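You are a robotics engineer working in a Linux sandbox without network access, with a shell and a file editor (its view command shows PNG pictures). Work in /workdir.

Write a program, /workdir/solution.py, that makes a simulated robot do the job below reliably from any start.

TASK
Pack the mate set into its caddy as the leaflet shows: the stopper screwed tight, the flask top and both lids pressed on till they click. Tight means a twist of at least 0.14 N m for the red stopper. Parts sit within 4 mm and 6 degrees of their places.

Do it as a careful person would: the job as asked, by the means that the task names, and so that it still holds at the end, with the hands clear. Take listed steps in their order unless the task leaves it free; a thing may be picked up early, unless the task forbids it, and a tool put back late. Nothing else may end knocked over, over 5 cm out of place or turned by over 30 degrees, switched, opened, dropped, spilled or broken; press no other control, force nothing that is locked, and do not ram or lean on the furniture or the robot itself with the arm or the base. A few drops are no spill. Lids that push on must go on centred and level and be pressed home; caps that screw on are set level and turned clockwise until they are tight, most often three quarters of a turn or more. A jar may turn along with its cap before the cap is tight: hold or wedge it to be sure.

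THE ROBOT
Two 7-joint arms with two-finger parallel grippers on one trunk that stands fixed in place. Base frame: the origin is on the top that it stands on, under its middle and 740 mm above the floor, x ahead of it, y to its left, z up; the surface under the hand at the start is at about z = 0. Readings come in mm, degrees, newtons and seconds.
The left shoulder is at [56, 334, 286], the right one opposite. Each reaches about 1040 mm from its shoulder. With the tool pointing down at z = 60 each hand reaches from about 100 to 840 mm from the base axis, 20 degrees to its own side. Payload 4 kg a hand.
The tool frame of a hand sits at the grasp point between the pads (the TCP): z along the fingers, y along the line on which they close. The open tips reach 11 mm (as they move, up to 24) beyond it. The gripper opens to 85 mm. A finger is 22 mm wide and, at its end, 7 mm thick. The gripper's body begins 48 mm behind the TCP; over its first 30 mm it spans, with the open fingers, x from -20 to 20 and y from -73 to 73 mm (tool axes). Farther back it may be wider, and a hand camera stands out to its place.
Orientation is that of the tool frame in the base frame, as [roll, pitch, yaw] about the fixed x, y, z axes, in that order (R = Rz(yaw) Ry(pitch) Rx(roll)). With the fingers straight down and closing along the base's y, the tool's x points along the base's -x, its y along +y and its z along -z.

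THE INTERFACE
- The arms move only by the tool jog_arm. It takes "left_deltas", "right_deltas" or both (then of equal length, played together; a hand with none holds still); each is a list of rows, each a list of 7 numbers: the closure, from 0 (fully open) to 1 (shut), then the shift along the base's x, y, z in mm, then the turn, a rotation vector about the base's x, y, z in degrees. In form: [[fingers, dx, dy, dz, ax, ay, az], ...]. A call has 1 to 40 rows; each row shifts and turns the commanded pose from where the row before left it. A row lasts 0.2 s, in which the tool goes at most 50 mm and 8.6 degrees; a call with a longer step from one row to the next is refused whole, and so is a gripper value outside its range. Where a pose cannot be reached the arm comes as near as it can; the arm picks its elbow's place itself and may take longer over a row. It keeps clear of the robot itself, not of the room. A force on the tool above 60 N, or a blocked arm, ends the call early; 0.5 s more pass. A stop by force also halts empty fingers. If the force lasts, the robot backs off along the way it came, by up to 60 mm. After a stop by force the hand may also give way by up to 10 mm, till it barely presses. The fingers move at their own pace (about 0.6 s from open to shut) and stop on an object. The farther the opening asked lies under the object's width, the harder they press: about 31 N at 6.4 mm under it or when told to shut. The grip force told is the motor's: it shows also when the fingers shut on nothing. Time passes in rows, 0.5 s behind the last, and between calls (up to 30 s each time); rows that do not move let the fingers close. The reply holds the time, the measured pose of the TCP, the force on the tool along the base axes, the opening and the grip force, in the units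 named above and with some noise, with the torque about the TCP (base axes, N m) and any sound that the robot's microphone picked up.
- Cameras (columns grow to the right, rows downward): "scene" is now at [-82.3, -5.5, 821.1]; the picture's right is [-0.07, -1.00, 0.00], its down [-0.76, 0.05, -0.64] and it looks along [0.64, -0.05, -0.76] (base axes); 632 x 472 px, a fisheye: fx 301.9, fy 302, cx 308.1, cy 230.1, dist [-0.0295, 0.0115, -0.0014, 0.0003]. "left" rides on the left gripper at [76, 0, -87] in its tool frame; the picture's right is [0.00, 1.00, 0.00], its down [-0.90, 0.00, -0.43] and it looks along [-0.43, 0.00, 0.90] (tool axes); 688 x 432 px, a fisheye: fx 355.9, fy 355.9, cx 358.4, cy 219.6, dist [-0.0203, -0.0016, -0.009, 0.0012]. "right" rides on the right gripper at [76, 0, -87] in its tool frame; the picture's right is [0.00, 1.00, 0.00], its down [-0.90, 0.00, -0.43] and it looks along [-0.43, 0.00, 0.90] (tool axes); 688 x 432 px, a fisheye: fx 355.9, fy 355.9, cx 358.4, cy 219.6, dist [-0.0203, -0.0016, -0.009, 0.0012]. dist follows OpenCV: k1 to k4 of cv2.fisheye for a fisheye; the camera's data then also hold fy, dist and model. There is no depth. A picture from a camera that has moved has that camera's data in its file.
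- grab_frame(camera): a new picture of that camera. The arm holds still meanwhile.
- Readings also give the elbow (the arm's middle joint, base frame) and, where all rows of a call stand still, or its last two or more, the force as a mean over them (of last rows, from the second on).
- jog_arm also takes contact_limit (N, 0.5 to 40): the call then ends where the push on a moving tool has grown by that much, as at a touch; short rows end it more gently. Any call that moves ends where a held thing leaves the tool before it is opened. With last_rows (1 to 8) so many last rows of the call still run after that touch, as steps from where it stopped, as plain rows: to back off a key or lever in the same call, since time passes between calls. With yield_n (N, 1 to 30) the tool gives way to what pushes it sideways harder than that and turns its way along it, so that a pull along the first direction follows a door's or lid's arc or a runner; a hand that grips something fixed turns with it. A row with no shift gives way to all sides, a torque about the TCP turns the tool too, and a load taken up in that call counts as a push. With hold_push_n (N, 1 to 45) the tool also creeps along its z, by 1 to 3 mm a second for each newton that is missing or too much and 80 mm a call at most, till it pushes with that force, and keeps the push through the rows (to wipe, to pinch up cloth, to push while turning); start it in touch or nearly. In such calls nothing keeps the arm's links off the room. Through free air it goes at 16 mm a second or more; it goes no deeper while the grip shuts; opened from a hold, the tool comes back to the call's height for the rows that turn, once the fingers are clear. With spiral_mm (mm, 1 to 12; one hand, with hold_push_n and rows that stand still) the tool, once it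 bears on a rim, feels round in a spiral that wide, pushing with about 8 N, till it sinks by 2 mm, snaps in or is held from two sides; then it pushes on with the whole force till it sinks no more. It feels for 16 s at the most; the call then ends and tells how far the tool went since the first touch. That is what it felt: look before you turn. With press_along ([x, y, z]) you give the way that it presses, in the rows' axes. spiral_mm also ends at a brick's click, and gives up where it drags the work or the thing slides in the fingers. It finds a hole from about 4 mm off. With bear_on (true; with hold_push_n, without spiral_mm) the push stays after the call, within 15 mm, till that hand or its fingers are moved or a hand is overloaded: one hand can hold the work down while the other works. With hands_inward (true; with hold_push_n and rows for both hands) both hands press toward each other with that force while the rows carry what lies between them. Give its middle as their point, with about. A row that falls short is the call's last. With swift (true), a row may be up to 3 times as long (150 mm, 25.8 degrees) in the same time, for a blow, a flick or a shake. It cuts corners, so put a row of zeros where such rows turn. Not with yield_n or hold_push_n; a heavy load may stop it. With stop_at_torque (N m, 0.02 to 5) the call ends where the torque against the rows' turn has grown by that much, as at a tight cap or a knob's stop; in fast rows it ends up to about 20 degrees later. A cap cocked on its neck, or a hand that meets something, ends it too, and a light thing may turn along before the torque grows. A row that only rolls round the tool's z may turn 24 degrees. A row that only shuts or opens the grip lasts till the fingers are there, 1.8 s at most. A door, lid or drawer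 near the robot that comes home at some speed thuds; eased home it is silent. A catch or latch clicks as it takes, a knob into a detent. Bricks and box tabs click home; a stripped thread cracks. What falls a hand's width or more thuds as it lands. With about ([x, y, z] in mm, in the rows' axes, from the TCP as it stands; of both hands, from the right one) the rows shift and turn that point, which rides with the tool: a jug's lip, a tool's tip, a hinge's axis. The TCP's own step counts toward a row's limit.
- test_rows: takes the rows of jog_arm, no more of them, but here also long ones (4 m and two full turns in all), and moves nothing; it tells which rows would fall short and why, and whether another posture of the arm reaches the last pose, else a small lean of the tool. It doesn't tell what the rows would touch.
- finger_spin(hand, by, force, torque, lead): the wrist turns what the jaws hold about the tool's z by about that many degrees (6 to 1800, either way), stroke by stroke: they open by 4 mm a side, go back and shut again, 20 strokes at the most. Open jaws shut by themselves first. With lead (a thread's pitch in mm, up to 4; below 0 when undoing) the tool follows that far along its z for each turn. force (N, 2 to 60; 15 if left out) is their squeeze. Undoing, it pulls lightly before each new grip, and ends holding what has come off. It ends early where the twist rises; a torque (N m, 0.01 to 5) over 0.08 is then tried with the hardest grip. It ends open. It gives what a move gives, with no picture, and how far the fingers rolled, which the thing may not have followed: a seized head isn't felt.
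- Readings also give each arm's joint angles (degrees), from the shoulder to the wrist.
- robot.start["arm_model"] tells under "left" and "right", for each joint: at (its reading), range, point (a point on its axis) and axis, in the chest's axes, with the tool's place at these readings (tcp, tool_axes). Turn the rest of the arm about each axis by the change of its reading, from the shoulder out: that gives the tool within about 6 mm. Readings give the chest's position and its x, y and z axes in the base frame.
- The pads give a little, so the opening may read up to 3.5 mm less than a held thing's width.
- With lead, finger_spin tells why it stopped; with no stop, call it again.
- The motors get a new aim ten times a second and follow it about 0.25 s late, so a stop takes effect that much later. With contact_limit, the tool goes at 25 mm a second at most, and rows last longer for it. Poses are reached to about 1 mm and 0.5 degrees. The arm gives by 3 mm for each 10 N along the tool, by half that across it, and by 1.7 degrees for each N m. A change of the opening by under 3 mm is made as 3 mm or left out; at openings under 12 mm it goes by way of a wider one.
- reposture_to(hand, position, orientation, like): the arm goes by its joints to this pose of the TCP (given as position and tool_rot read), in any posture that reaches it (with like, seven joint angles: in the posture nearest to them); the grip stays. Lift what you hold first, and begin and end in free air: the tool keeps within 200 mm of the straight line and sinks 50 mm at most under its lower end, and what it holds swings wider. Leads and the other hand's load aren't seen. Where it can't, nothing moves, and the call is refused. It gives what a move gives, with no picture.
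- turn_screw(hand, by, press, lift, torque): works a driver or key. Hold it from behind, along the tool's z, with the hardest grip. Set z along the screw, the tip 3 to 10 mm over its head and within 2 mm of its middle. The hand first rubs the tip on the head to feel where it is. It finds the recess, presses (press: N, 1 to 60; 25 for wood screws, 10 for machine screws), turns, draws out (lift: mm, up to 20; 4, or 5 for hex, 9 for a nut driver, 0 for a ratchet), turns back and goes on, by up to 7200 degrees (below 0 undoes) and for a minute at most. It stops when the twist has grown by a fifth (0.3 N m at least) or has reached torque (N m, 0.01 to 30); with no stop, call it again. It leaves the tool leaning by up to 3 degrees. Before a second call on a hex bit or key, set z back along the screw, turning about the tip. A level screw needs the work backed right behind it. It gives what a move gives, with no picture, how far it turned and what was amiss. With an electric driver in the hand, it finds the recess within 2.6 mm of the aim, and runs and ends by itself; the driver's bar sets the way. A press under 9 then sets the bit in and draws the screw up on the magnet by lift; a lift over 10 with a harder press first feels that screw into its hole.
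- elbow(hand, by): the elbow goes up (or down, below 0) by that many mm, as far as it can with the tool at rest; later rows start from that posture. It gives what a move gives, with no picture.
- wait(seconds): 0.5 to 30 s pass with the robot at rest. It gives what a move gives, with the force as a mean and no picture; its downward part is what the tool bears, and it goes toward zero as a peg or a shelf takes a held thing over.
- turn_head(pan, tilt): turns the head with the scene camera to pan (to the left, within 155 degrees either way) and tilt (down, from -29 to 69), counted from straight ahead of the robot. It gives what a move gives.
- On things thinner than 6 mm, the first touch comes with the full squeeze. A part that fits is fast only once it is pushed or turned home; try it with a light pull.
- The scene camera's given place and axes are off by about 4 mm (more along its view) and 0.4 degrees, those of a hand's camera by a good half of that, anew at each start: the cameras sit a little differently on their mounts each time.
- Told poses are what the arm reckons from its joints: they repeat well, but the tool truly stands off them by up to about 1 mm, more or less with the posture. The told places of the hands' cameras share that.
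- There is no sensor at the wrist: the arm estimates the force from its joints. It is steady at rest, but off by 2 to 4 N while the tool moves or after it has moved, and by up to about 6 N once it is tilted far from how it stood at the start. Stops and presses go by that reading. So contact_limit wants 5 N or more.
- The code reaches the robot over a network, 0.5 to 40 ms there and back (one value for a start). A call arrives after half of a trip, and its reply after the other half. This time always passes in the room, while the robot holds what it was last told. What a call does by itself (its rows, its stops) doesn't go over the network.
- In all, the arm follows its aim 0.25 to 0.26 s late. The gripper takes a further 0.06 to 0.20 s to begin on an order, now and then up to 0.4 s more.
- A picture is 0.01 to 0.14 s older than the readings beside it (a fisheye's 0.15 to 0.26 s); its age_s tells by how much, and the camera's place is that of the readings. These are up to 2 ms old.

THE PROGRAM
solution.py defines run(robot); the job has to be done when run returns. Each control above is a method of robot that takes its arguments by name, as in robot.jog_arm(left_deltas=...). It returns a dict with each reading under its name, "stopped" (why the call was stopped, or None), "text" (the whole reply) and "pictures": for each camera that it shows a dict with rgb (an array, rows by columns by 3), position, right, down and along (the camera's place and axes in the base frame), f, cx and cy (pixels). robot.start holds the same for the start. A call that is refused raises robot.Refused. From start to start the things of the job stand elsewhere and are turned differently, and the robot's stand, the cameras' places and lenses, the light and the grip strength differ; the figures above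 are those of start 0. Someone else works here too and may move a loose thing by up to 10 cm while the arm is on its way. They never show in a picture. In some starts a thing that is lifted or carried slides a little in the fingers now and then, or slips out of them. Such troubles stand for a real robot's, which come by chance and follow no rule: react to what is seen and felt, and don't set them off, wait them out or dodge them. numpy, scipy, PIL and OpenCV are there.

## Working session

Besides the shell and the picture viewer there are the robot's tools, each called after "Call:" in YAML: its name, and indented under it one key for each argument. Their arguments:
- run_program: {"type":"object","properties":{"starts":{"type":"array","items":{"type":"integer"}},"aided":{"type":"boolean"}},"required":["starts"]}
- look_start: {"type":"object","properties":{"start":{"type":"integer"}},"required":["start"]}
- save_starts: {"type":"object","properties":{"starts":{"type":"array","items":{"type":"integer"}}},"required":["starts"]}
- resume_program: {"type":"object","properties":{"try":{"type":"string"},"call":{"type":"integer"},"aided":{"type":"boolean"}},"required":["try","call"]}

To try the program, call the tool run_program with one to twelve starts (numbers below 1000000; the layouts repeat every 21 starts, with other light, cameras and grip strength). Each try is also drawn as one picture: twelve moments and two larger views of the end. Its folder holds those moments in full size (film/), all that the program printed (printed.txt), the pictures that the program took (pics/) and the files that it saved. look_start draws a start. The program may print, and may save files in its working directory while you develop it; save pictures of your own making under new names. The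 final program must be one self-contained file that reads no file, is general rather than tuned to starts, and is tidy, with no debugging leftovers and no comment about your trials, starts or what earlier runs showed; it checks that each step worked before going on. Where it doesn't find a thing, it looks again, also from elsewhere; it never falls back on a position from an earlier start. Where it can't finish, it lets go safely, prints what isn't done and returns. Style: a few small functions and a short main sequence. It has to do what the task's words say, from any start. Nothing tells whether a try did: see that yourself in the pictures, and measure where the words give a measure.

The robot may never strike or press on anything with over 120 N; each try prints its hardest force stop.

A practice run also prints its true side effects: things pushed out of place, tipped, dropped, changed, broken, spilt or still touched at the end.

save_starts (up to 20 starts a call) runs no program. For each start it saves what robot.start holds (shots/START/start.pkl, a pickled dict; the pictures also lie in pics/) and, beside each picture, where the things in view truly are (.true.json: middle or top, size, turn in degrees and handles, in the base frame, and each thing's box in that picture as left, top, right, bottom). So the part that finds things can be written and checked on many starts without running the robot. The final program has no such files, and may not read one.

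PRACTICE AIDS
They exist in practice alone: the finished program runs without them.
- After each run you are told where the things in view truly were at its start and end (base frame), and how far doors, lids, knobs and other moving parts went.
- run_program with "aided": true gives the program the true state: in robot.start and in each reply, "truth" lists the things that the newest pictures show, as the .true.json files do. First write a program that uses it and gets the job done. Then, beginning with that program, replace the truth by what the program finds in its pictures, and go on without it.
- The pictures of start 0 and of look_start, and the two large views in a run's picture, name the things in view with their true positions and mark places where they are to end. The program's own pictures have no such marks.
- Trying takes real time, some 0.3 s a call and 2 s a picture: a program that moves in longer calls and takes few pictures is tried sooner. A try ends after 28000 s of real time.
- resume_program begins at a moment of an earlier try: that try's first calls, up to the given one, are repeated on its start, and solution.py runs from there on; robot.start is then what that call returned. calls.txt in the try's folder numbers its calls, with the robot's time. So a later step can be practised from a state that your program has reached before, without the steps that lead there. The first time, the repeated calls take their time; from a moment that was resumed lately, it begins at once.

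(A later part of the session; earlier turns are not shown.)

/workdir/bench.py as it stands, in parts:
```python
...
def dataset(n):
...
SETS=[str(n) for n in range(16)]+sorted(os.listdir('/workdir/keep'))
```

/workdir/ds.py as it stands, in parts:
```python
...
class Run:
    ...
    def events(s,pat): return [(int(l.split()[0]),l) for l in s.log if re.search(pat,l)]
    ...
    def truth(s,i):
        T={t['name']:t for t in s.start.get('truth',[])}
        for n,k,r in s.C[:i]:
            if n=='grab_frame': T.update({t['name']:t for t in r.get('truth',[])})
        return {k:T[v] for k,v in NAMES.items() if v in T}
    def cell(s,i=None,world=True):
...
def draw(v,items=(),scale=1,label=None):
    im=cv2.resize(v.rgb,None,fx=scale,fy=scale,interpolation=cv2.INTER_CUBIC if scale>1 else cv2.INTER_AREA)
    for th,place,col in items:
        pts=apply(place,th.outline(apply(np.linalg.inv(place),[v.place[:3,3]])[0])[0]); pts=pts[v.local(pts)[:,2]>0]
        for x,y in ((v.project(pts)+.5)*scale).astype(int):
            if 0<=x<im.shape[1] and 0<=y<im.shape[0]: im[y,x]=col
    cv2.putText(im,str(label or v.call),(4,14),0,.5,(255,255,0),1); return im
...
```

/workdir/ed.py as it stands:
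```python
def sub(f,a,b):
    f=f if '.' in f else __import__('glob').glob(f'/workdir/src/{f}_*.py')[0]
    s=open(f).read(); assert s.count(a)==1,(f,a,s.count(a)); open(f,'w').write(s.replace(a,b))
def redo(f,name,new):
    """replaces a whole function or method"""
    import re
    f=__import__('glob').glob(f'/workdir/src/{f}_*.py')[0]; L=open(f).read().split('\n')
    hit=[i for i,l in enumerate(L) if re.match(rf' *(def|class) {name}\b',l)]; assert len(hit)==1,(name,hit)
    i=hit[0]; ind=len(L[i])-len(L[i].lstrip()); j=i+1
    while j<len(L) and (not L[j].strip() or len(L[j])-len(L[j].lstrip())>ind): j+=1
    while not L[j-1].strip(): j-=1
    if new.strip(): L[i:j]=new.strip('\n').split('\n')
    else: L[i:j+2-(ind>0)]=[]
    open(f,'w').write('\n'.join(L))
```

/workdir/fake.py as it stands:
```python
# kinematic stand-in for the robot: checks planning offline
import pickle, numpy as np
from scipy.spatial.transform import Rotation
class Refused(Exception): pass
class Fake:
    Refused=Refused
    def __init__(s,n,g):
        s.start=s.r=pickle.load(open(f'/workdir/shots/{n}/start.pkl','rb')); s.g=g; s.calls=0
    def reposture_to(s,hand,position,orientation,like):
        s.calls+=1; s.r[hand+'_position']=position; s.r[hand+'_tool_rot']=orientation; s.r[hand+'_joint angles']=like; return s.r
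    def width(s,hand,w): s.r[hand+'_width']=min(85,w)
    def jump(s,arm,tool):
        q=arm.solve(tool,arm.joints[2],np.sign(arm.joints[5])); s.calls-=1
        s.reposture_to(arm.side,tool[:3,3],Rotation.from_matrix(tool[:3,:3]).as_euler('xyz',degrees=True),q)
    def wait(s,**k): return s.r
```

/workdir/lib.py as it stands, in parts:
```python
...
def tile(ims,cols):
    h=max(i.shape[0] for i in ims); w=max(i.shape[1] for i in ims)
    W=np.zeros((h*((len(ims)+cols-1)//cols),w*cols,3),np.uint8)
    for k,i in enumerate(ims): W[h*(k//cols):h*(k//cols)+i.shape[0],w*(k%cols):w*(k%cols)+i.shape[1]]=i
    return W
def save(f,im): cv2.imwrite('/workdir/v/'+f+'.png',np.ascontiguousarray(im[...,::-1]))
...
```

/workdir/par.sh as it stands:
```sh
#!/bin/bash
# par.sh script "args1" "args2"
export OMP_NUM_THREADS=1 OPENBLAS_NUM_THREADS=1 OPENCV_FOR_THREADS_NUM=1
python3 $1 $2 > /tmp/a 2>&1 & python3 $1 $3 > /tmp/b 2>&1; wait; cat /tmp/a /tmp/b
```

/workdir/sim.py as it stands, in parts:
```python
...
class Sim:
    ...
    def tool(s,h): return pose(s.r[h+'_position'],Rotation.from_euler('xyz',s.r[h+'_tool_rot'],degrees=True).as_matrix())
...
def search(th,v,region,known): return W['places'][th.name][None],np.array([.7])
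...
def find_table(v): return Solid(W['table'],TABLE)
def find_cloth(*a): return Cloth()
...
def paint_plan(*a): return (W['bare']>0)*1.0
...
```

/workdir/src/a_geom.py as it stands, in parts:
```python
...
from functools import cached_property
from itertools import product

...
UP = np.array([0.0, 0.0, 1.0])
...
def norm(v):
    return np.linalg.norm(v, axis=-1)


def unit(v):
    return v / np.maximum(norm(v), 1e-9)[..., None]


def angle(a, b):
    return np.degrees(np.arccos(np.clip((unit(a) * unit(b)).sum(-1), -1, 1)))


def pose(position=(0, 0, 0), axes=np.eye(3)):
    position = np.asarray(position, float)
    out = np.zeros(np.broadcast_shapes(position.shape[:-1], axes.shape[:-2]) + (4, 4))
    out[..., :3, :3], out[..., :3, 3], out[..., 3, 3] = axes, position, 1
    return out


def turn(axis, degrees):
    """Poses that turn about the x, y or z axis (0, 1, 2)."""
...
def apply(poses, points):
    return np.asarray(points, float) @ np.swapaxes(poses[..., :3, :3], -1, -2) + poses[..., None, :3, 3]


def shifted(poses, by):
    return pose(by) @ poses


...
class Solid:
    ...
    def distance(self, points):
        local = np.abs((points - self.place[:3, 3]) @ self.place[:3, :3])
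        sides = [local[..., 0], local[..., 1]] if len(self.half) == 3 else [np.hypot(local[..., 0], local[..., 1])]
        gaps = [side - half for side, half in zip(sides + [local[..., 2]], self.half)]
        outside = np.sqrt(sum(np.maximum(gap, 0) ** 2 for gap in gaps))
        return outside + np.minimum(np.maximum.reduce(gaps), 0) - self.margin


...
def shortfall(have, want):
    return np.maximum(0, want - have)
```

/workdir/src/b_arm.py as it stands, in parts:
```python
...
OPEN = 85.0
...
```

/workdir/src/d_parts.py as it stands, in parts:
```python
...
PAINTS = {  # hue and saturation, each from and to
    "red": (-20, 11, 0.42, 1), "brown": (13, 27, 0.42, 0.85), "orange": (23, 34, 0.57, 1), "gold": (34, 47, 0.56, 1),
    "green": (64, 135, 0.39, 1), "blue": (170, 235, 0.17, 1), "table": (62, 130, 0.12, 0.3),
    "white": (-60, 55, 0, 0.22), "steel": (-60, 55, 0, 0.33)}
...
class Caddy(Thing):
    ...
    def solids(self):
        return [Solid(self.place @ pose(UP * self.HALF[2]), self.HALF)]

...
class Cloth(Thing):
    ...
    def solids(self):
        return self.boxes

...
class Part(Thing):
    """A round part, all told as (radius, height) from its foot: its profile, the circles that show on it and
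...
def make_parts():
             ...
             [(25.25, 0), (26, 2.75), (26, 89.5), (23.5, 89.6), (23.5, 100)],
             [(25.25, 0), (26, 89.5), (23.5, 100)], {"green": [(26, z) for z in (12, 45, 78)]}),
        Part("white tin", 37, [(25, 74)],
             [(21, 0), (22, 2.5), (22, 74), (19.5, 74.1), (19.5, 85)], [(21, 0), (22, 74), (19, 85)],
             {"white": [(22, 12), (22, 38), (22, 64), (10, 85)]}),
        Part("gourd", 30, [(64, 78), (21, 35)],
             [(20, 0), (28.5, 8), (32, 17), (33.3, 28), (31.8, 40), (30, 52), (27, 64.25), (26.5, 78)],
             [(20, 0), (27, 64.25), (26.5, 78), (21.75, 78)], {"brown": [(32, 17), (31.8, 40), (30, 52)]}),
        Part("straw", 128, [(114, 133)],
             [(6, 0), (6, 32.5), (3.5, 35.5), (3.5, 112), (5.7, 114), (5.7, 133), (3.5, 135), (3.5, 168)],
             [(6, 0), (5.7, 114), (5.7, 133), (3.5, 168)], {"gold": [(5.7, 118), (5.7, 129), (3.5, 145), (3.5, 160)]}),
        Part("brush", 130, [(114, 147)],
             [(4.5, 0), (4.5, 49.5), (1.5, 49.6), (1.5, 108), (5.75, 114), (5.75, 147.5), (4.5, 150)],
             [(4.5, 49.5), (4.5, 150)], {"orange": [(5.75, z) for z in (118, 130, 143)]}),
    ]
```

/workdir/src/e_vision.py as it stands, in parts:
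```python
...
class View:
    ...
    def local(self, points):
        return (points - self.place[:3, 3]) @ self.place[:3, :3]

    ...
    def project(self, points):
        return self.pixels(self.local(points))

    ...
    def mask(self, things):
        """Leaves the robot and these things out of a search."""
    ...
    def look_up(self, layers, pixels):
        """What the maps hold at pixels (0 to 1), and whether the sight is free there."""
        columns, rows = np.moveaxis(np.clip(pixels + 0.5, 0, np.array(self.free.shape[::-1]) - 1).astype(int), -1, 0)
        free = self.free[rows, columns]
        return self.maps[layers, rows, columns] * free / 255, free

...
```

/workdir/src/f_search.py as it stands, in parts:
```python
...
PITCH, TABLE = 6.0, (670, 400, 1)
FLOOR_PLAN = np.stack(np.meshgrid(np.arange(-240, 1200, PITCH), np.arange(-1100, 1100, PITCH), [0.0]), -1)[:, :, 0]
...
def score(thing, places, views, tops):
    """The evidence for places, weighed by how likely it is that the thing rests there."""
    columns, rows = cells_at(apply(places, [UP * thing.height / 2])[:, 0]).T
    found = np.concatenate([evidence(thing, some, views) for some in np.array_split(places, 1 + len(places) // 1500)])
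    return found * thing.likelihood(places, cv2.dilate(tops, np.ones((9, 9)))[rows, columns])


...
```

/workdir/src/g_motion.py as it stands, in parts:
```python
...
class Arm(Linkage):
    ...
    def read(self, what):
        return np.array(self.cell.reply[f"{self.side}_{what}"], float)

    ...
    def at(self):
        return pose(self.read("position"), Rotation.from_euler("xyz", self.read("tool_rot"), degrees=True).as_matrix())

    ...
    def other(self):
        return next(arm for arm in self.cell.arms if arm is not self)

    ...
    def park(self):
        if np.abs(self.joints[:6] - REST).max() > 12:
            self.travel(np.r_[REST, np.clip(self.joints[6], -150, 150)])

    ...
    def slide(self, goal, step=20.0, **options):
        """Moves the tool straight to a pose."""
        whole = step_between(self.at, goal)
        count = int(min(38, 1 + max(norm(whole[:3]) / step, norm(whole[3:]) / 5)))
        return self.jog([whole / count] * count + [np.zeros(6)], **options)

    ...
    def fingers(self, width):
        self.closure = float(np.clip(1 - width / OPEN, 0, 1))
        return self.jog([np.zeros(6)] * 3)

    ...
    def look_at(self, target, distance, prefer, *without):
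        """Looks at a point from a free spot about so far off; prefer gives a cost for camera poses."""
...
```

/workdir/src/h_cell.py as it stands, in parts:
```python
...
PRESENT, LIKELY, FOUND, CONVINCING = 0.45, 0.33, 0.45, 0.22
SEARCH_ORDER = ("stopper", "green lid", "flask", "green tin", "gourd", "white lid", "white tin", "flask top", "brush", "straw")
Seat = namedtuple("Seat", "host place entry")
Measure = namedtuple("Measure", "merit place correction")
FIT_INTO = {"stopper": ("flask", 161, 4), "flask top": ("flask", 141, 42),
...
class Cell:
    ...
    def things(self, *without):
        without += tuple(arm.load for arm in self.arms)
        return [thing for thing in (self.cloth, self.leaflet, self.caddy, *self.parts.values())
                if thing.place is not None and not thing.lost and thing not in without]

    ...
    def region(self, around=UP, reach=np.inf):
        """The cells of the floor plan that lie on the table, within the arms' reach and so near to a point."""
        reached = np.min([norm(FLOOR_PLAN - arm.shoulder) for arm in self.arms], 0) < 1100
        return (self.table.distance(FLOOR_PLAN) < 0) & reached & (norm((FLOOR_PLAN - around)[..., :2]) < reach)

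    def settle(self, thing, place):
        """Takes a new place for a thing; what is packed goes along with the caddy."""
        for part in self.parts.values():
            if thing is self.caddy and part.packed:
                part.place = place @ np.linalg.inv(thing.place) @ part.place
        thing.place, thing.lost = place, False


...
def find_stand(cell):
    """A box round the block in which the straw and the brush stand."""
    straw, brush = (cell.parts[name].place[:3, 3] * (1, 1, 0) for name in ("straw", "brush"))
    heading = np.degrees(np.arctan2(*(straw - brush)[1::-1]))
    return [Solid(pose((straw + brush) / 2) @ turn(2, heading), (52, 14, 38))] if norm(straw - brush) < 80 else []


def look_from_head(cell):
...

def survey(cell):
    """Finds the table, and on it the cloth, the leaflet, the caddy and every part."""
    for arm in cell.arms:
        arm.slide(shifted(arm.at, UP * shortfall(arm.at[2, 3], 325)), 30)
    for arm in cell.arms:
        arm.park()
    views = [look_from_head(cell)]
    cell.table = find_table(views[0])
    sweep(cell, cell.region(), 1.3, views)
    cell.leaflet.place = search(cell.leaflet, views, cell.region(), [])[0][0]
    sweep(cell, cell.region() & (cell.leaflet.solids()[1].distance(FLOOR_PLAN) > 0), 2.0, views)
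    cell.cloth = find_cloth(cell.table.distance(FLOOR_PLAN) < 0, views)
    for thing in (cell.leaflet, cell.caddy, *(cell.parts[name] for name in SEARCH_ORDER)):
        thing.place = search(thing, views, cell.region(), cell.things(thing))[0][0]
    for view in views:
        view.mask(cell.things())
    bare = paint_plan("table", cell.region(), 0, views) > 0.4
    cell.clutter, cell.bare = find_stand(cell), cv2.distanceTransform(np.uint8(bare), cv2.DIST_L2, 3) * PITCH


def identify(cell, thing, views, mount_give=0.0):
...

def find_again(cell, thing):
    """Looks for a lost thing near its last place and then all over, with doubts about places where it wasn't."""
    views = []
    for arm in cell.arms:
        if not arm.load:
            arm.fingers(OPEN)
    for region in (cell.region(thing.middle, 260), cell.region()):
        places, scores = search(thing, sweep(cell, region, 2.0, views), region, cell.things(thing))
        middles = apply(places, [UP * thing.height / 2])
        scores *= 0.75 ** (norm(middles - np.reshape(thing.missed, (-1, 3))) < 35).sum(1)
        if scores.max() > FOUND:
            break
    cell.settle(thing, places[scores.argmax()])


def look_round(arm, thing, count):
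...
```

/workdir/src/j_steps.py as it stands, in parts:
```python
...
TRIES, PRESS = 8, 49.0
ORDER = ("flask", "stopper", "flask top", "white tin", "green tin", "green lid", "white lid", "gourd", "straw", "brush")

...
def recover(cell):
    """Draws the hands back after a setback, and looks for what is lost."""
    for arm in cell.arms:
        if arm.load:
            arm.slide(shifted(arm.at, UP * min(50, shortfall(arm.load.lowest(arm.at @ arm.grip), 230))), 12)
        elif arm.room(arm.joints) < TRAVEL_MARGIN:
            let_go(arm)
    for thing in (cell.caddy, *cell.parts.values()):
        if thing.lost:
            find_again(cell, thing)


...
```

View /workdir/v/a.png

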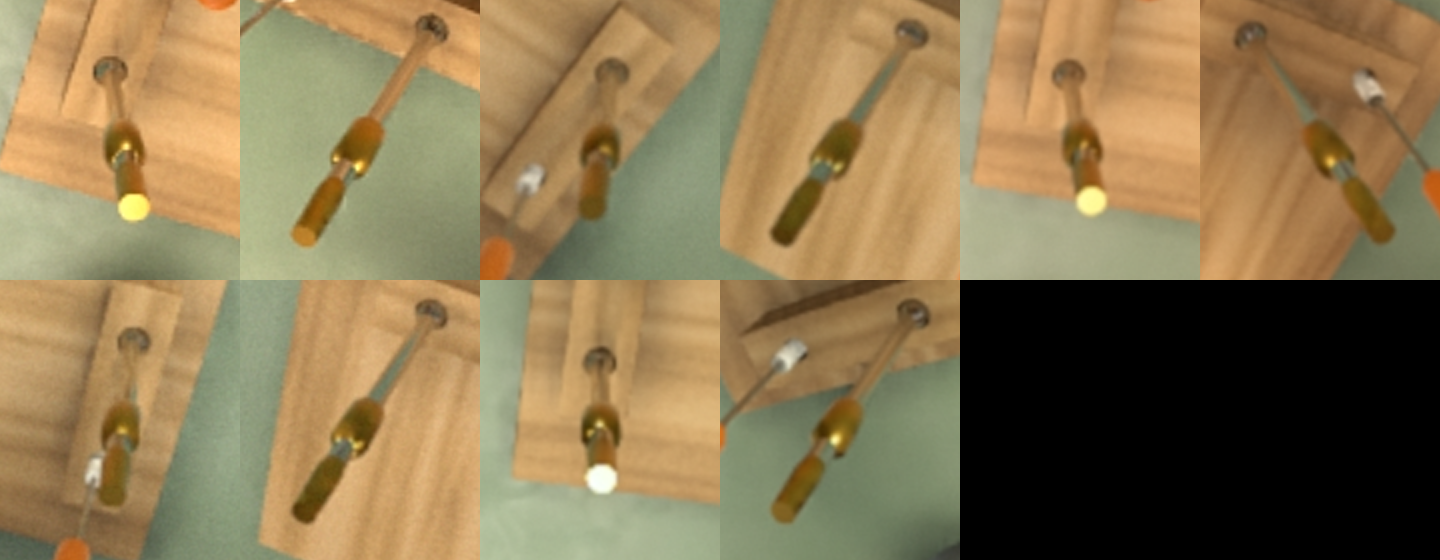

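```bash
cd /workdir; cat > t_straw4.py <<'EOF'
exec(open('bench.py').read())
part,nparts=int(sys.argv[1]),int(sys.argv[2]); M={}
old=[(5.7, 118), (5.7, 129), (3.5, 145), (3.5, 160)]; ax=[(.1,z) for z in (117,121,125,147,154,161)]
VAR={'old':((34,47,.56,1),old),'ax56':((34,47,.56,1),ax),'ax62':((33,47,.62,1),ax),'ax68':((32,47,.68,1),ax),'ax62w':((33,54,.62,1),ax)}
for n in SETS[part::nparts]:
    c,V,T=dataset(n); o=[]
    s0=c.parts['straw']; known=[t for t in c.things(s0)]
    for k,(paint,coat) in VAR.items():
        PAINTS['gold']=paint
        for v in V: v.__dict__.pop('maps',0)
        th=Part('straw',123,s0.bands,s0.profile,s0.rings,{'gold':coat})
        P,S=search(th,V,c.region(),known); d=norm(apply(P,[UP*th.height/2])[:,0]-T['straw']['centre']); ok=d<15
        tr=S[ok].max(initial=0); fa=S[d>45].max(initial=0); M.setdefault(k,[]).append((tr,fa,d[0]))
        o.append(f"{tr:.2f}/{fa:.2f}"+(f' W{d[0]:.0f}' if d[0]>12 else ''))
    print(n[-7:],' | '.join(o),flush=True)
for k,v in M.items(): v=np.array(v); print(k,np.round(np.percentile(v[:,0]-v[:,1],[0,10,50]),2).tolist(),np.median(v[:,2]).round(1))
EOF
time ./par.sh t_straw4.py "0 2" "1 2"
```

```text
0 0.55/0.35 | 0.56/0.36 | 0.56/0.40 | 0.55/0.38 | 0.56/0.40
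2 0.48/0.31 | 0.53/0.33 | 0.52/0.29 | 0.51/0.28 | 0.52/0.29
4 0.00/0.33 W674 | 0.00/0.42 W641 | 0.00/0.40 W693 | 0.00/0.38 W665 | 0.00/0.40 W693
6 0.49/0.46 | 0.52/0.46 | 0.51/0.45 | 0.52/0.45 | 0.51/0.45
8 0.47/0.32 | 0.48/0.34 | 0.52/0.28 | 0.51/0.29 | 0.52/0.28
10 0.55/0.35 | 0.58/0.39 | 0.61/0.33 | 0.60/0.30 | 0.61/0.33
12 0.53/0.31 | 0.54/0.33 | 0.56/0.31 | 0.56/0.31 | 0.56/0.31
14 0.53/0.32 | 0.53/0.35 | 0.54/0.29 | 0.53/0.28 | 0.54/0.29
_start0 0.50/0.34 | 0.55/0.35 | 0.55/0.36 | 0.54/0.33 | 0.55/0.36
start13 0.40/0.31 | 0.49/0.36 | 0.46/0.35 | 0.42/0.33 | 0.46/0.35
_start2 0.48/0.34 | 0.52/0.35 | 0.53/0.31 | 0.54/0.30 | 0.53/0.31
_start4 0.50/0.41 | 0.54/0.42 | 0.54/0.35 | 0.55/0.36 | 0.54/0.35
start10 0.53/0.40 | 0.53/0.40 | 0.57/0.36 | 0.57/0.34 | 0.57/0.36
start12 0.50/0.34 | 0.52/0.40 | 0.56/0.30 | 0.56/0.30 | 0.56/0.30
start16 0.44/0.32 | 0.50/0.33 | 0.50/0.32 | 0.46/0.32 | 0.50/0.32
start18 0.48/0.35 | 0.50/0.37 | 0.50/0.35 | 0.48/0.31 | 0.50/0.35
_start5 0.49/0.42 | 0.52/0.48 | 0.58/0.47 | 0.57/0.31 | 0.58/0.47
_start7 0.50/0.43 | 0.55/0.49 | 0.55/0.47 | 0.56/0.33 | 0.55/0.47
start10 0.52/0.36 | 0.53/0.43 | 0.53/0.32 | 0.52/0.30 | 0.53/0.32
start21 0.49/0.36 | 0.53/0.35 | 0.53/0.35 | 0.49/0.30 | 0.53/0.35
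start23 0.56/0.34 | 0.60/0.36 | 0.61/0.38 | 0.58/0.40 | 0.61/0.38
start25 0.47/0.47 | 0.54/0.45 | 0.55/0.43 | 0.55/0.44 | 0.55/0.43
start31 0.52/0.40 | 0.51/0.40 | 0.53/0.36 | 0.53/0.37 | 0.53/0.36
start36 0.46/0.46 | 0.49/0.46 | 0.50/0.42 | 0.50/0.33 | 0.50/0.42
old [-0.33, 0.01, 0.13] 5.5
ax56 [-0.42, 0.05, 0.13] 4.3
ax62 [-0.4, 0.08, 0.18] 3.9
ax68 [-0.38, 0.1, 0.2] 4.1
ax62w [-0.4, 0.08, 0.18] 3.9
1 0.53/0.42 | 0.55/0.42 | 0.58/0.42 | 0.55/0.42 | 0.58/0.42
3 0.49/0.45 | 0.54/0.45 | 0.52/0.42 | 0.53/0.37 | 0.52/0.42
5 0.51/0.32 | 0.54/0.32 | 0.55/0.33 | 0.56/0.29 | 0.55/0.33
7 0.48/0.33 | 0.52/0.45 | 0.57/0.43 | 0.56/0.33 | 0.57/0.43
9 0.51/0.38 W12 | 0.54/0.41 | 0.50/0.35 W12 | 0.48/0.41 | 0.50/0.35 W12
11 0.57/0.39 | 0.58/0.36 | 0.60/0.35 | 0.60/0.35 | 0.60/0.35
13 0.52/0.32 | 0.51/0.34 | 0.53/0.33 | 0.53/0.30 | 0.53/0.33
15 0.39/0.37 W15 | 0.00/0.48 W623 | 0.00/0.41 W659 | 0.38/0.37 W13 | 0.00/0.41 W659
_start1 0.51/0.31 | 0.55/0.34 | 0.57/0.33 | 0.56/0.34 | 0.57/0.33
start15 0.51/0.38 | 0.59/0.37 | 0.58/0.33 | 0.56/0.32 | 0.58/0.33
_start3 0.57/0.43 | 0.60/0.45 | 0.60/0.42 | 0.59/0.32 | 0.60/0.42
_start9 0.49/0.32 | 0.51/0.41 | 0.52/0.31 | 0.51/0.30 | 0.52/0.31
start11 0.58/0.35 | 0.60/0.35 | 0.61/0.30 | 0.60/0.30 | 0.61/0.30
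start14 0.44/0.48 W16 | 0.47/0.47 W13 | 0.47/0.46 W29 | 0.47/0.46 | 0.47/0.46 W29
start17 0.47/0.34 | 0.49/0.45 | 0.50/0.39 | 0.48/0.26 | 0.50/0.39
start19 0.53/0.35 | 0.59/0.34 | 0.60/0.36 | 0.58/0.30 | 0.60/0.36
_start6 0.47/0.52 W1033 | 0.49/0.52 W1033 | 0.50/0.50 W1028 | 0.50/0.50 W1033 | 0.50/0.50 W1028
_start8 0.56/0.52 | 0.57/0.52 | 0.60/0.52 | 0.60/0.52 | 0.60/0.52
start19 0.52/0.34 | 0.58/0.43 | 0.59/0.38 | 0.58/0.33 | 0.59/0.38
start22 0.53/0.36 | 0.55/0.40 | 0.54/0.36 | 0.54/0.33 | 0.54/0.36
start24 0.54/0.36 | 0.56/0.42 | 0.57/0.41 | 0.55/0.40 | 0.57/0.41
start30 0.47/0.32 | 0.50/0.35 | 0.51/0.32 | 0.50/0.34 | 0.51/0.32
start34 0.47/0.36 | 0.51/0.37 | 0.51/0.36 | 0.51/0.34 | 0.51/0.36
start40 0.52/0.39 | 0.55/0.43 | 0.56/0.38 | 0.57/0.36 | 0.56/0.38
old [-0.05, 0.02, 0.14] 4.4
ax56 [-0.48, 0.01, 0.14] 3.8
ax62 [-0.41, 0.03, 0.18] 4.5
ax68 [-0.0, 0.03, 0.21] 3.7
ax62w [-0.41, 0.03, 0.18] 4.5
real	5m25.482s
user	10m26.153s
sys	0m3.875s
```

```bash
cd /workdir; cat > /tmp/e1.py <<'EOF'
exec(open('/workdir/ed.py').read())
sub('d','"gold": (34, 47, 0.56, 1)','"gold": (32, 47, 0.68, 1)')
sub('d','Part("straw", 128,','Part("straw", 123,')
sub('d','{"gold": [(5.7, 118), (5.7, 129), (3.5, 145), (3.5, 160)]}','{"gold": [(0.1, z) for z in (117, 121, 125, 147, 154, 161)]}')
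EOF
python3 /tmp/e1.py; cat > t_straw5.py <<'EOF'
exec(open('bench.py').read())
ims=[]
for n in sys.argv[1:]:
    c,V,T=dataset(n); th=c.parts['straw']
    P,S=search(th,V,c.region(),c.things(th)); d=norm(apply(P,[UP*th.height/2])[:,0]-T['straw']['centre'])
    g=P[np.argmax(S*(d>45))]; print(n,S.round(2).tolist(),d,g[:3,3],g[:3,2],len(V))
    key=apply(g,[th.key])[0]
    W=sorted([v for v in V if v.look_up(0,v.project(key[None]))[1][0]],key=lambda v:norm(v.local(key)))
    print([ (int(norm(v.local(key))),v.place[:3,3].round().tolist()) for v in W])
    for v in (W+W*4)[:4]:
        cc=v.project(key).astype(int); im=draw(v,[(th,g,(0,255,0))],2); im=np.pad(im,((240,240),(200,200),(0,0)))
        ims.append(im[cc[1]*2+110:cc[1]*2+370,cc[0]*2+50:cc[0]*2+350])
save('a',tile(ims,4))
EOF
python3 t_straw5.py 025_start6 025_start8 025_start14 026_start25
```

```text
025_start6 [0.5, 0.5, 0.44, 0.34] [1032.7   13.  1011.4  991. ] [ 157.  -902.4    9.1] [0.  0.1 1. ] 10
[(533, [305.0, -472.0, 425.0])]
025_start8 [0.6, 0.52, 0.4, 0.39] [   4.4 1026.5   21.7  987.9] [ 136.5 -403.8    7.6] [0. 0. 1.] 8
[(497, [247.0, -20.0, 430.0])]
025_start14 [0.47, 0.46, 0.46, 0.43] [   7.4   28.9 1016.1  989.4] [ 120.3 -384.3    8.8] [-0.  0.  1.] 8
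[(478, [211.0, -20.0, 430.0])]
026_start25 [0.55, 0.44, 0.42, 0.4] [  3.9 649.4  24.7 680.3] [-150.2 -127.     5.5] [0.1 0.  1. ] 9
[(695, [-90.0, 0.0, 811.0])]
```

View /workdir/v/a.png

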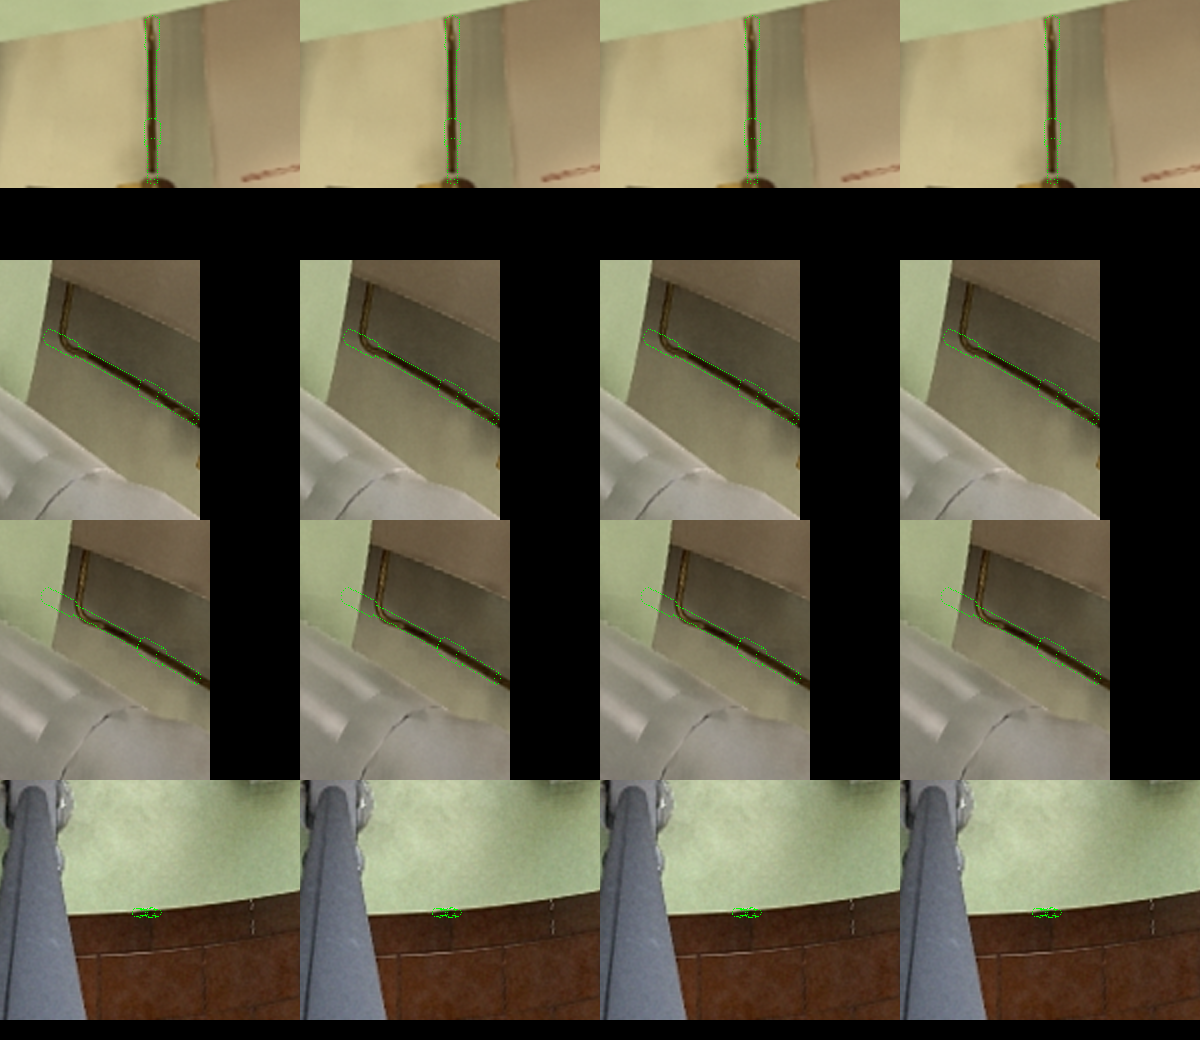

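```bash
cd /workdir; cat > t_surv2.py <<'EOF'
exec(open('bench.py').read())
part,nparts=int(sys.argv[1]),int(sys.argv[2]); only=sys.argv[3:]
for n in (only or SETS)[part::nparts]:
    c,V,T=dataset(n); cloth=find_cloth(c.table.distance(FLOOR_PLAN)<0,V)
    G=[c.parts[k] for k in('white lid','white tin','flask top')]; known=c.things(*G,c.parts['straw'],c.parts['brush'])+[cloth]; o=[]; F=[]
    for th in G:
        P,S=search(th,V,c.region(),known); M=apply(P,[UP*th.height/2])[:,0]; F.append(list(zip(S,M)))
        lab=[next((k.split()[-1] for k in T if k not in('caddy','leaflet') and norm(m-T[k]['centre'])<35),'?') for m in M]
        o.append(' '.join(f"{l}{s:.2f}".replace('0.','.') for l,s in zip(lab,S)))
    b=max(product(*F),key=lambda ch:sum(s for s,m in ch)-sum(norm(ch[i][1]-ch[j][1])<45 for i,j in((0,1),(0,2),(1,2))))
    bad=[th.name for th,(s,m) in zip(G,b) if norm(m-T[th.name]['centre'])>25]
    print(n[-7:],len(V),' | '.join(o),'WRONG' if bad else '',*bad,flush=True)
EOF
time ./par.sh t_surv2.py "0 2" "1 2"
```

```text
0 11 lid.74 lid.55 tin.52 tin.41 | tin.68 tin.59 top.46 | top.66 top.52 tin.48 top.47 
2 11 lid.72 lid.56 tin.50 tin.47 | tin.65 tin.60 tin.43 tin.41 | top.64 top.48 top.44 tin.43 
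4 11 lid.74 lid.57 ?.35 ?.34 | tin.64 lid.45 top.44 tin.42 | top.74 top.48 top.48 top.46 
6 11 lid.70 lid.54 ?.35 tin.34 | tin.66 lid.37 lid.37 lid.36 | top.72 top.53 top.49 top.48 
8 11 lid.76 tin.45 ?.41 tin.41 | tin.67 tin.61 tin.44 tin.43 | top.73 top.53 top.51 top.50 
10 11 lid.73 lid.51 tin.49 tin.49 | tin.72 tin.55 tin.51 tin.45 | top.70 tin.52 top.50 tin.49 
12 11 lid.71 lid.54 top.34 tin.31 | tin.46 lid.44 lid.37 top.35 | top.65 top.46 top.46 top.43 
14 11 lid.76 lid.61 ?.42 tin.40 | tin.61 tin.47 top.43 tin.43 | top.73 tin.52 top.51 top.51 
_start0 11 lid.67 lid.52 tin.40 tin.39 | tin.66 tin.59 tin.42 top.42 | top.68 top.53 top.50 tin.46 
start13 10 lid.68 lid.58 top.34 | tin.48 top.43 lid.42 top.38 | top.69 top.54 top.52 top.47 
_start2 9 lid.70 lid.57 tin.54 tin.46 | tin.73 tin.66 ?.54 tin.48 | top.64 tin.53 tin.51 top.50 
_start4 11 lid.66 lid.48 top.39 ?.39 | tin.58 tin.47 top.42 tin.37 | top.65 top.52 tin.45 top.44 
start10 9 lid.72 lid.55 tin.42 tin.41 | tin.70 ?.43 tin.42 tin.39 | top.58 tin.54 top.50 top.49 
start12 10 lid.72 lid.54 tin.34 top.33 | tin.63 lid.39 ?.38 tin.38 | top.60 tin.51 top.48 tin.45 
start16 9 lid.67 lid.56 tin.33 tin.31 | tin.60 lid.47 top.41 lid.39 | top.59 tin.47 top.45 top.44 
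start18 11 lid.66 lid.50 ?.37 ?.37 | tin.64 top.48 ?.41 top.37 | top.71 tin.50 top.50 top.49 
_start5 9 lid.72 lid.53 tin.48 tin.44 | tin.63 tin.60 tin.45 tin.41 | top.55 top.46 tin.42 tin.42 
_start7 10 lid.67 lid.51 ?.38 ?.34 | tin.69 tin.46 tin.45 tin.43 | top.70 tin.53 top.52 tin.51 
start10 9 lid.62 lid.49 tin.43 lid.41 | tin.65 tin.42 ?.40 tin.40 | top.61 top.52 tin.51 top.49 
start21 10 lid.63 tin.52 lid.41 tin.39 | tin.63 tin.56 top.43 tin.42 | top.62 top.50 top.46 top.45 
start23 9 lid.67 lid.57 lid.56 tin.50 | tin.67 tin.61 tin.60 lid.44 | top.62 top.52 top.51 tin.50 
start25 9 lid.58 lid.48 tin.43 lid.38 | tin.59 tin.37 tin.37 tin.36 | top.63 top.51 top.47 tin.46 
start31 9 lid.72 lid.59 lid.47 tin.37 | tin.62 ?.45 tin.40 tin.38 | top.61 top.50 top.49 tin.49 
start36 9 lid.67 lid.53 tin.46 ?.40 | tin.65 tin.59 lid.46 tin.45 | top.61 top.49 tin.48 tin.46 
1 11 lid.74 lid.60 lid.45 tin.36 | tin.60 ?.42 top.41 top.40 | top.71 top.50 tin.46 tin.45 
3 11 lid.74 tin.53 tin.46 tin.44 | tin.74 tin.66 top.44 | top.61 top.49 tin.48 tin.46 
5 11 lid.62 lid.49 tin.42 tin.40 | tin.57 tin.51 ?.43 top.35 | top.66 tin.47 top.46 top.44 
7 11 lid.74 lid.57 tin.36 tin.36 | tin.61 lid.45 tin.39 top.36 | top.69 top.49 top.45 top.44 
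9 11 lid.59 lid.51 tin.42 tin.38 | tin.58 lid.48 tin.40 lid.38 | top.66 top.48 top.48 top.46 
11 11 lid.66 lid.53 tin.46 tin.45 | tin.68 tin.61 tin.46 tin.43 | top.65 top.49 tin.47 tin.47 
13 11 lid.76 lid.63 ?.32 top.29 | tin.66 lid.43 tin.39 tin.38 | top.70 top.55 top.53 top.51 
15 11 lid.75 lid.57 tin.47 tin.43 | tin.71 tin.66 tin.47 tin.46 | top.66 top.47 top.47 tin.45 
_start1 10 lid.67 lid.53 ?.45 ?.45 | tin.62 lid.52 top.46 ?.41 | top.64 top.52 tin.51 top.46 
start15 9 lid.65 lid.53 tin.42 tin.40 | tin.57 tin.52 ?.46 ?.45 | top.65 top.50 ?.47 tin.46 
_start3 10 lid.71 lid.55 tin.40 tin.39 | tin.68 tin.62 tin.48 tin.43 | top.59 top.48 top.46 tin.44 
_start9 10 lid.62 lid.49 lid.45 ?.41 | tin.63 tin.49 ?.43 tin.39 | top.62 top.55 tin.51 tin.48 
start11 10 lid.70 lid.53 tin.47 tin.41 | tin.69 tin.60 tin.47 tin.44 | top.54 tin.48 top.46 tin.45 
start14 8 lid.66 lid.51 tin.44 ?.35 | tin.73 lid.49 tin.48 top.48 | top.68 tin.58 top.54 tin.52 
start17 9 lid.71 lid.55 top.50 top.40 | tin.61 top.52 tin.49 tin.46 | top.71 top.54 top.50 top.49 
start19 9 lid.67 lid.52 tin.37 ?.35 | tin.68 tin.36 tin.36 top.36 | top.69 top.53 tin.51 top.48 
_start6 10 lid.55 lid.51 lid.48 tin.35 | tin.56 top.42 lid.40 top.39 | top.57 tin.45 top.45 lid.43 
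_start8 8 lid.67 tin.55 tin.51 tin.39 | tin.64 tin.61 tin.48 top.43 | top.70 top.60 top.51 tin.47 
start19 9 lid.65 lid.52 tin.37 tin.37 | tin.68 tin.38 tin.36 tin.36 | top.67 top.52 tin.51 top.47 
start22 10 lid.71 lid.55 ?.36 ?.34 | tin.53 top.48 ?.41 lid.38 | top.60 tin.46 tin.42 top.42 
start24 10 lid.70 lid.58 tin.51 tin.42 | tin.63 tin.59 top.47 tin.47 | top.60 top.51 tin.47 top.45 
start30 10 lid.61 lid.47 ?.37 ?.35 | tin.59 tin.47 ?.39 tin.39 | top.56 tin.50 top.46 tin.45 
start34 9 lid.64 lid.49 tin.35 tin.35 | tin.55 ?.46 top.42 top.42 | top.64 top.49 top.48 top.47 
start40 9 lid.74 lid.58 ?.45 ?.45 | tin.69 tin.57 ?.42 tin.41 | top.67 tin.53 tin.50 top.50 
real	2m3.647s
user	3m58.420s
sys	0m1.216s
```

```bash
cd /workdir; cat > /tmp/e1.py <<'EOF'
exec(open('/workdir/ed.py').read())
sub('h','''SEARCH_ORDER = ("stopper", "green lid", "flask", "green tin", "gourd", "white lid", "white tin", "flask top", "brush", "straw")
''','''LOOK_ALIKES = (("leaflet",), ("caddy",), ("stopper",), ("green lid",), ("flask",), ("green tin",), ("gourd",),
               ("white lid", "white tin", "flask top"), ("brush",), ("straw",))
''')
sub('h','''Measure = namedtuple(''','''Sighting = namedtuple("Sighting", "score place middle")
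Measure = namedtuple(''')
redo('h','sweep','''
def spots_over(region):
    return FLOOR_PLAN[::6, ::6][region[::6, ::6]] + UP * 30


def sweep(cell, spots, depth, views):
    """Adds views from above till each of the spots has been in sight about so many times."""
    kernel = np.exp(-(norm(spots[:, None] - spots) / 220) ** 2)
    kernel /= kernel.sum(1).max(initial=1)
    hope = np.ones(len(spots))

    def need():
        sights = np.zeros(len(spots))
        for view in views:
            view.mask([thing for thing in [cell.leaflet] if thing.place is not None])
            sights += view.look_up(0, view.project(spots))[1] * np.minimum(1, 500 / norm(view.local(spots))) ** 2
        return np.minimum(shortfall(sights, depth), 1) * hope

    def cost(cameras):
        x, y, z = np.moveaxis(apply(np.linalg.inv(cameras), spots), -1, 0)
        covered = ((np.abs(x) < 1.1 * z) & (np.abs(y + 0.22 * z) < 0.38 * z) & (z < 600)) @ wanted
        repeats = sum(shortfall(norm((cameras - view.place)[:, :3, 3]), 150) for view in views)
        return repeats / 75 - 3 * covered / (covered.max() + 1e-6)

    for arm in sorted((arm for arm in cell.arms if not arm.load), key=lambda arm: arm is not cell.last):
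        own = norm(spots - arm.shoulder) < (np.inf if arm.other.load else norm(spots - arm.other.shoulder) + 60)
        for _ in range(8):
            wanted = need()
            worth = own * (kernel @ wanted)
            if not (worth > 0.22).any():
                break
            best = np.argmax(np.where(worth > 0.22, worth - norm(spots - arm.at[:3, 3]) / 1200, -9))
            hope *= 1 - 0.5 * kernel[best] / kernel[best].max()
            arm.other.park()
            with suppress(Setback):
                views.append(arm.look_at(spots[best], 310, cost))


def sightings(thing, views, region, known):
    """Where a thing may be, with doubts about places in which it was missed."""
    places, scores = search(thing, views, region, known)
    middles = apply(places, [UP * thing.height / 2])
    scores *= 0.75 ** (norm(middles - np.reshape(thing.missed, (-1, 3))) < 35).sum(1)
    return [Sighting(*sighting) for sighting in zip(scores, places, middles[:, 0])]


def locate(cell, things, region, views):
    """Places things so that look-alikes score best together; gives the least score, and all likely spots."""
    def merit(choice):
        clashes = sum(norm(a.middle - b.middle) < 45 for a, b in combinations(choice, 2))
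        return sum(sighting.score for sighting in choice) - clashes

    least, spots = 1.0, []
    for names in LOOK_ALIKES:
        group = [thing for thing in things if thing.name in names]
        known = [thing for thing in cell.things(*things) if not (thing.packed and cell.caddy in things)]
        found = [sightings(thing, views, region, known) for thing in group]
        for thing, best, rivals in zip(group, max(product(*found), key=merit), found):
            cell.settle(thing, best.place)
            spots += [rival.middle for rival in rivals if rival.score > best.score - 0.12 and isinstance(thing, Part)]
            least, things = min(least, best.score), [other for other in things if other is not thing]
    return least, spots


def find(cell, things, region, views):
    """Locates things, and once more after further looks at where they may be; gives the least score."""
    least, spots = locate(cell, things, region, views)
    count = len(views)
    for spot in sorted(spots, key=lambda spot: spot[1] * np.sign(cell.last.shoulder[1]), reverse=True):
        sweep(cell, spot[None], 2.6, views)
    return locate(cell, things, region, views)[0] if len(views) > count else least
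''')
redo('h','survey','''
def survey(cell):
    """Finds the table, and on it the cloth, the leaflet, the caddy and every part."""
    for arm in cell.arms:
        arm.slide(shifted(arm.at, UP * shortfall(arm.at[2, 3], 325)), 30)
    for arm in cell.arms:
        arm.park()
    views = [look_from_head(cell)]
    cell.table = find_table(views[0])
    region = cell.region()
    sweep(cell, spots_over(region), 1.3, views)
    locate(cell, [cell.leaflet], region, views)
    sweep(cell, spots_over(region & (cell.leaflet.solids()[1].distance(FLOOR_PLAN) > 0)), 2.0, views)
    cell.cloth = find_cloth(cell.table.distance(FLOOR_PLAN) < 0, views)
    find(cell, [cell.leaflet, cell.caddy, *cell.parts.values()], region, views)
    for view in views:
        view.mask(cell.things())
    bare = paint_plan("table", region, 0, views) > 0.4
    cell.clutter, cell.bare = find_stand(cell), cv2.distanceTransform(np.uint8(bare), cv2.DIST_L2, 3) * PITCH
''')
redo('h','find_again','''
def find_again(cell, thing):
    """Looks for a lost thing near its last place; if it isn't there, for all loose things all over the table."""
    views, near = [], cell.region(thing.middle, 260)
    for arm in cell.arms:
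        if not arm.load:
            arm.fingers(OPEN)
    sweep(cell, spots_over(near), 2.0, views)
    if find(cell, [thing], near, views) < FOUND:
        thing.lost = True
        sweep(cell, spots_over(cell.region()), 2.0, views)
        loose = [other for other in cell.things() if isinstance(other, Part) and not other.packed]
        find(cell, [thing, *loose], cell.region(), views)
    cell.clutter = cell.clutter or find_stand(cell)
''')
sub('a','from itertools import product','from itertools import combinations, product')
EOF
python3 /tmp/e1.py; cat > t_lean.py <<'EOF'
exec(open('bench.py').read())
for name in sorted(os.listdir('keep')):
    R=Run(name); o=[]
    for i,l in R.events(r' sits (straw|brush)'):
        part=re.search(r'sits (\w+)',l)[1]
        if 'insert' not in R.ctx.get(i,''): continue
        T=R.truth(i); cad=pose(np.array(T['caddy']['centre'])*(1,1,0))@turn(2,T['caddy']['yaw'])
        hole=min((apply(cad@turn(2,a),[(*Caddy.POCKETS[part][:2],0)])[0] for a in(0,180)),key=lambda h:norm((h-T[part]['centre'])[:2]))
        v=R.view(i); x=unit(v.tool[:3,0]*(1,1,0)); y=np.cross(UP,x); off=np.array(T[part]['centre'])-hole
        o.append(f"{part} off({off@x:.1f},{off@y:.1f}) |{norm(off[:2]):.1f}| z{off[2]:.1f} t{T[part]['tilt']} lean{angle(v.tool[:3,2],-UP):.0f} xz{v.tool[2,0]:.1f}")
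    print(name[4:],' ; '.join(o))
print(T['straw'],T['caddy'])
EOF
python3 t_lean.py
```

```text
start0 
start1 straw off(-1.0,0.4) |1.1| z96.0 t0 lean0 xz0.0 ; brush off(-0.4,0.3) |0.5| z87.0 t1 lean1 xz0.0
start13 straw off(0.7,0.2) |0.7| z96.0 t0 lean0 xz-0.0 ; brush off(-1.8,-1.5) |2.3| z87.0 t2 lean0 xz0.0
start15 
start2 
start3 
start4 
start9 
start10 
start11 straw off(1.4,-0.3) |1.5| z96.0 t0 lean0 xz-0.0 ; brush off(0.2,-2.8) |2.8| z87.0 t2 lean1 xz0.0
start12 straw off(0.8,-0.2) |0.8| z96.0 t0 lean0 xz0.0 ; brush off(0.2,-0.1) |0.2| z87.0 t1 lean11 xz0.2
start14 straw off(0.5,-0.9) |1.0| z96.0 t0 lean1 xz0.0 ; brush off(3.0,0.0) |3.0| z87.0 t3 lean0 xz-0.0
start16 straw off(0.5,0.3) |0.6| z96.0 t0 lean0 xz-0.0 ; brush off(0.6,-1.8) |1.9| z87.0 t1 lean0 xz-0.0
start17 straw off(1.0,-0.1) |1.1| z96.0 t0 lean2 xz0.0 ; brush off(-0.6,0.0) |0.6| z87.0 t0 lean0 xz-0.0
start18 straw off(-0.7,-1.3) |1.5| z96.0 t0 lean1 xz0.0 ; brush off(-1.5,-1.9) |2.4| z87.0 t2 lean0 xz-0.0
start19 
start5 straw off(0.5,-1.3) |1.4| z96.0 t0 lean1 xz0.0 ; brush off(3.1,-0.1) |3.1| z87.0 t3 lean0 xz-0.0
start6 straw off(1.1,0.1) |1.1| z96.0 t0 lean0 xz-0.0 ; brush off(-3.7,-0.8) |3.8| z87.0 t3 lean0 xz-0.0
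start7 straw off(-0.4,0.2) |0.4| z96.0 t0 lean1 xz0.0 ; brush off(3.2,0.3) |3.2| z87.0 t2 lean0 xz0.0
start8 straw off(0.1,0.3) |0.3| z96.0 t0 lean1 xz-0.0 ; brush off(0.6,1.0) |1.2| z87.0 t1 lean1 xz-0.0
start10 straw off(0.2,0.3) |0.3| z96.0 t0 lean1 xz0.0 ; brush off(-0.8,0.7) |1.1| z87.0 t0 lean13 xz-0.2
start19 straw off(-3.9,-2.7) |4.7| z96.0 t4 lean1 xz0.0
start21 straw off(0.6,0.7) |1.0| z96.0 t0 lean1 xz-0.0 ; brush off(-1.8,1.3) |2.2| z87.0 t2 lean1 xz0.0
start22 
start23 straw off(-1.0,-0.4) |1.1| z96.0 t0 lean0 xz0.0 ; brush off(3.5,-1.2) |3.7| z87.0 t4 lean11 xz-0.2
start24 straw off(1.6,-0.0) |1.6| z96.0 t0 lean0 xz0.0 ; brush off(4.7,1.7) |5.0| z87.0 t5 lean0 xz-0.0
start25 straw off(-0.6,-0.0) |0.6| z96.0 t0 lean12 xz0.2 ; brush off(-2.6,-2.1) |3.3| z87.0 t2 lean1 xz-0.0
start30 straw off(-1.0,0.2) |1.1| z96.0 t0 lean0 xz-0.0 ; brush off(3.9,2.7) |4.8| z87.0 t5 lean0 xz-0.0
start31 straw off(0.2,0.3) |0.3| z96.0 t0 lean0 xz0.0 ; brush off(5.5,-0.1) |5.5| z87.0 t5 lean13 xz-0.2
start34 straw off(-86.4,-3.8) |86.5| z33.0 t105 lean3 xz0.1 ; straw off(-41.9,0.6) |42.0| z39.0 t66 lean32 xz0.5
start36 
start40 straw off(0.4,-1.5) |1.6| z96.0 t0 lean0 xz0.0 ; brush off(-1.2,-1.5) |1.9| z87.0 t0 lean12 xz-0.2
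{'name': 'metal straw', 'centre': [567.0, 179.0, 96.0], 'size': [12.0, 12.0, 168.0], 'yaw': -147.0, 'tilt': 0, 'foot_top_z': [12.0, 180.0]} {'name': 'mate caddy', 'centre': [533.0, 193.0, 23.0], 'size': [296.0, 110.0, 46.0], 'yaw': 72.0, 'tilt': 0, 'foot_top_z': [0.0, 46.0]}
```

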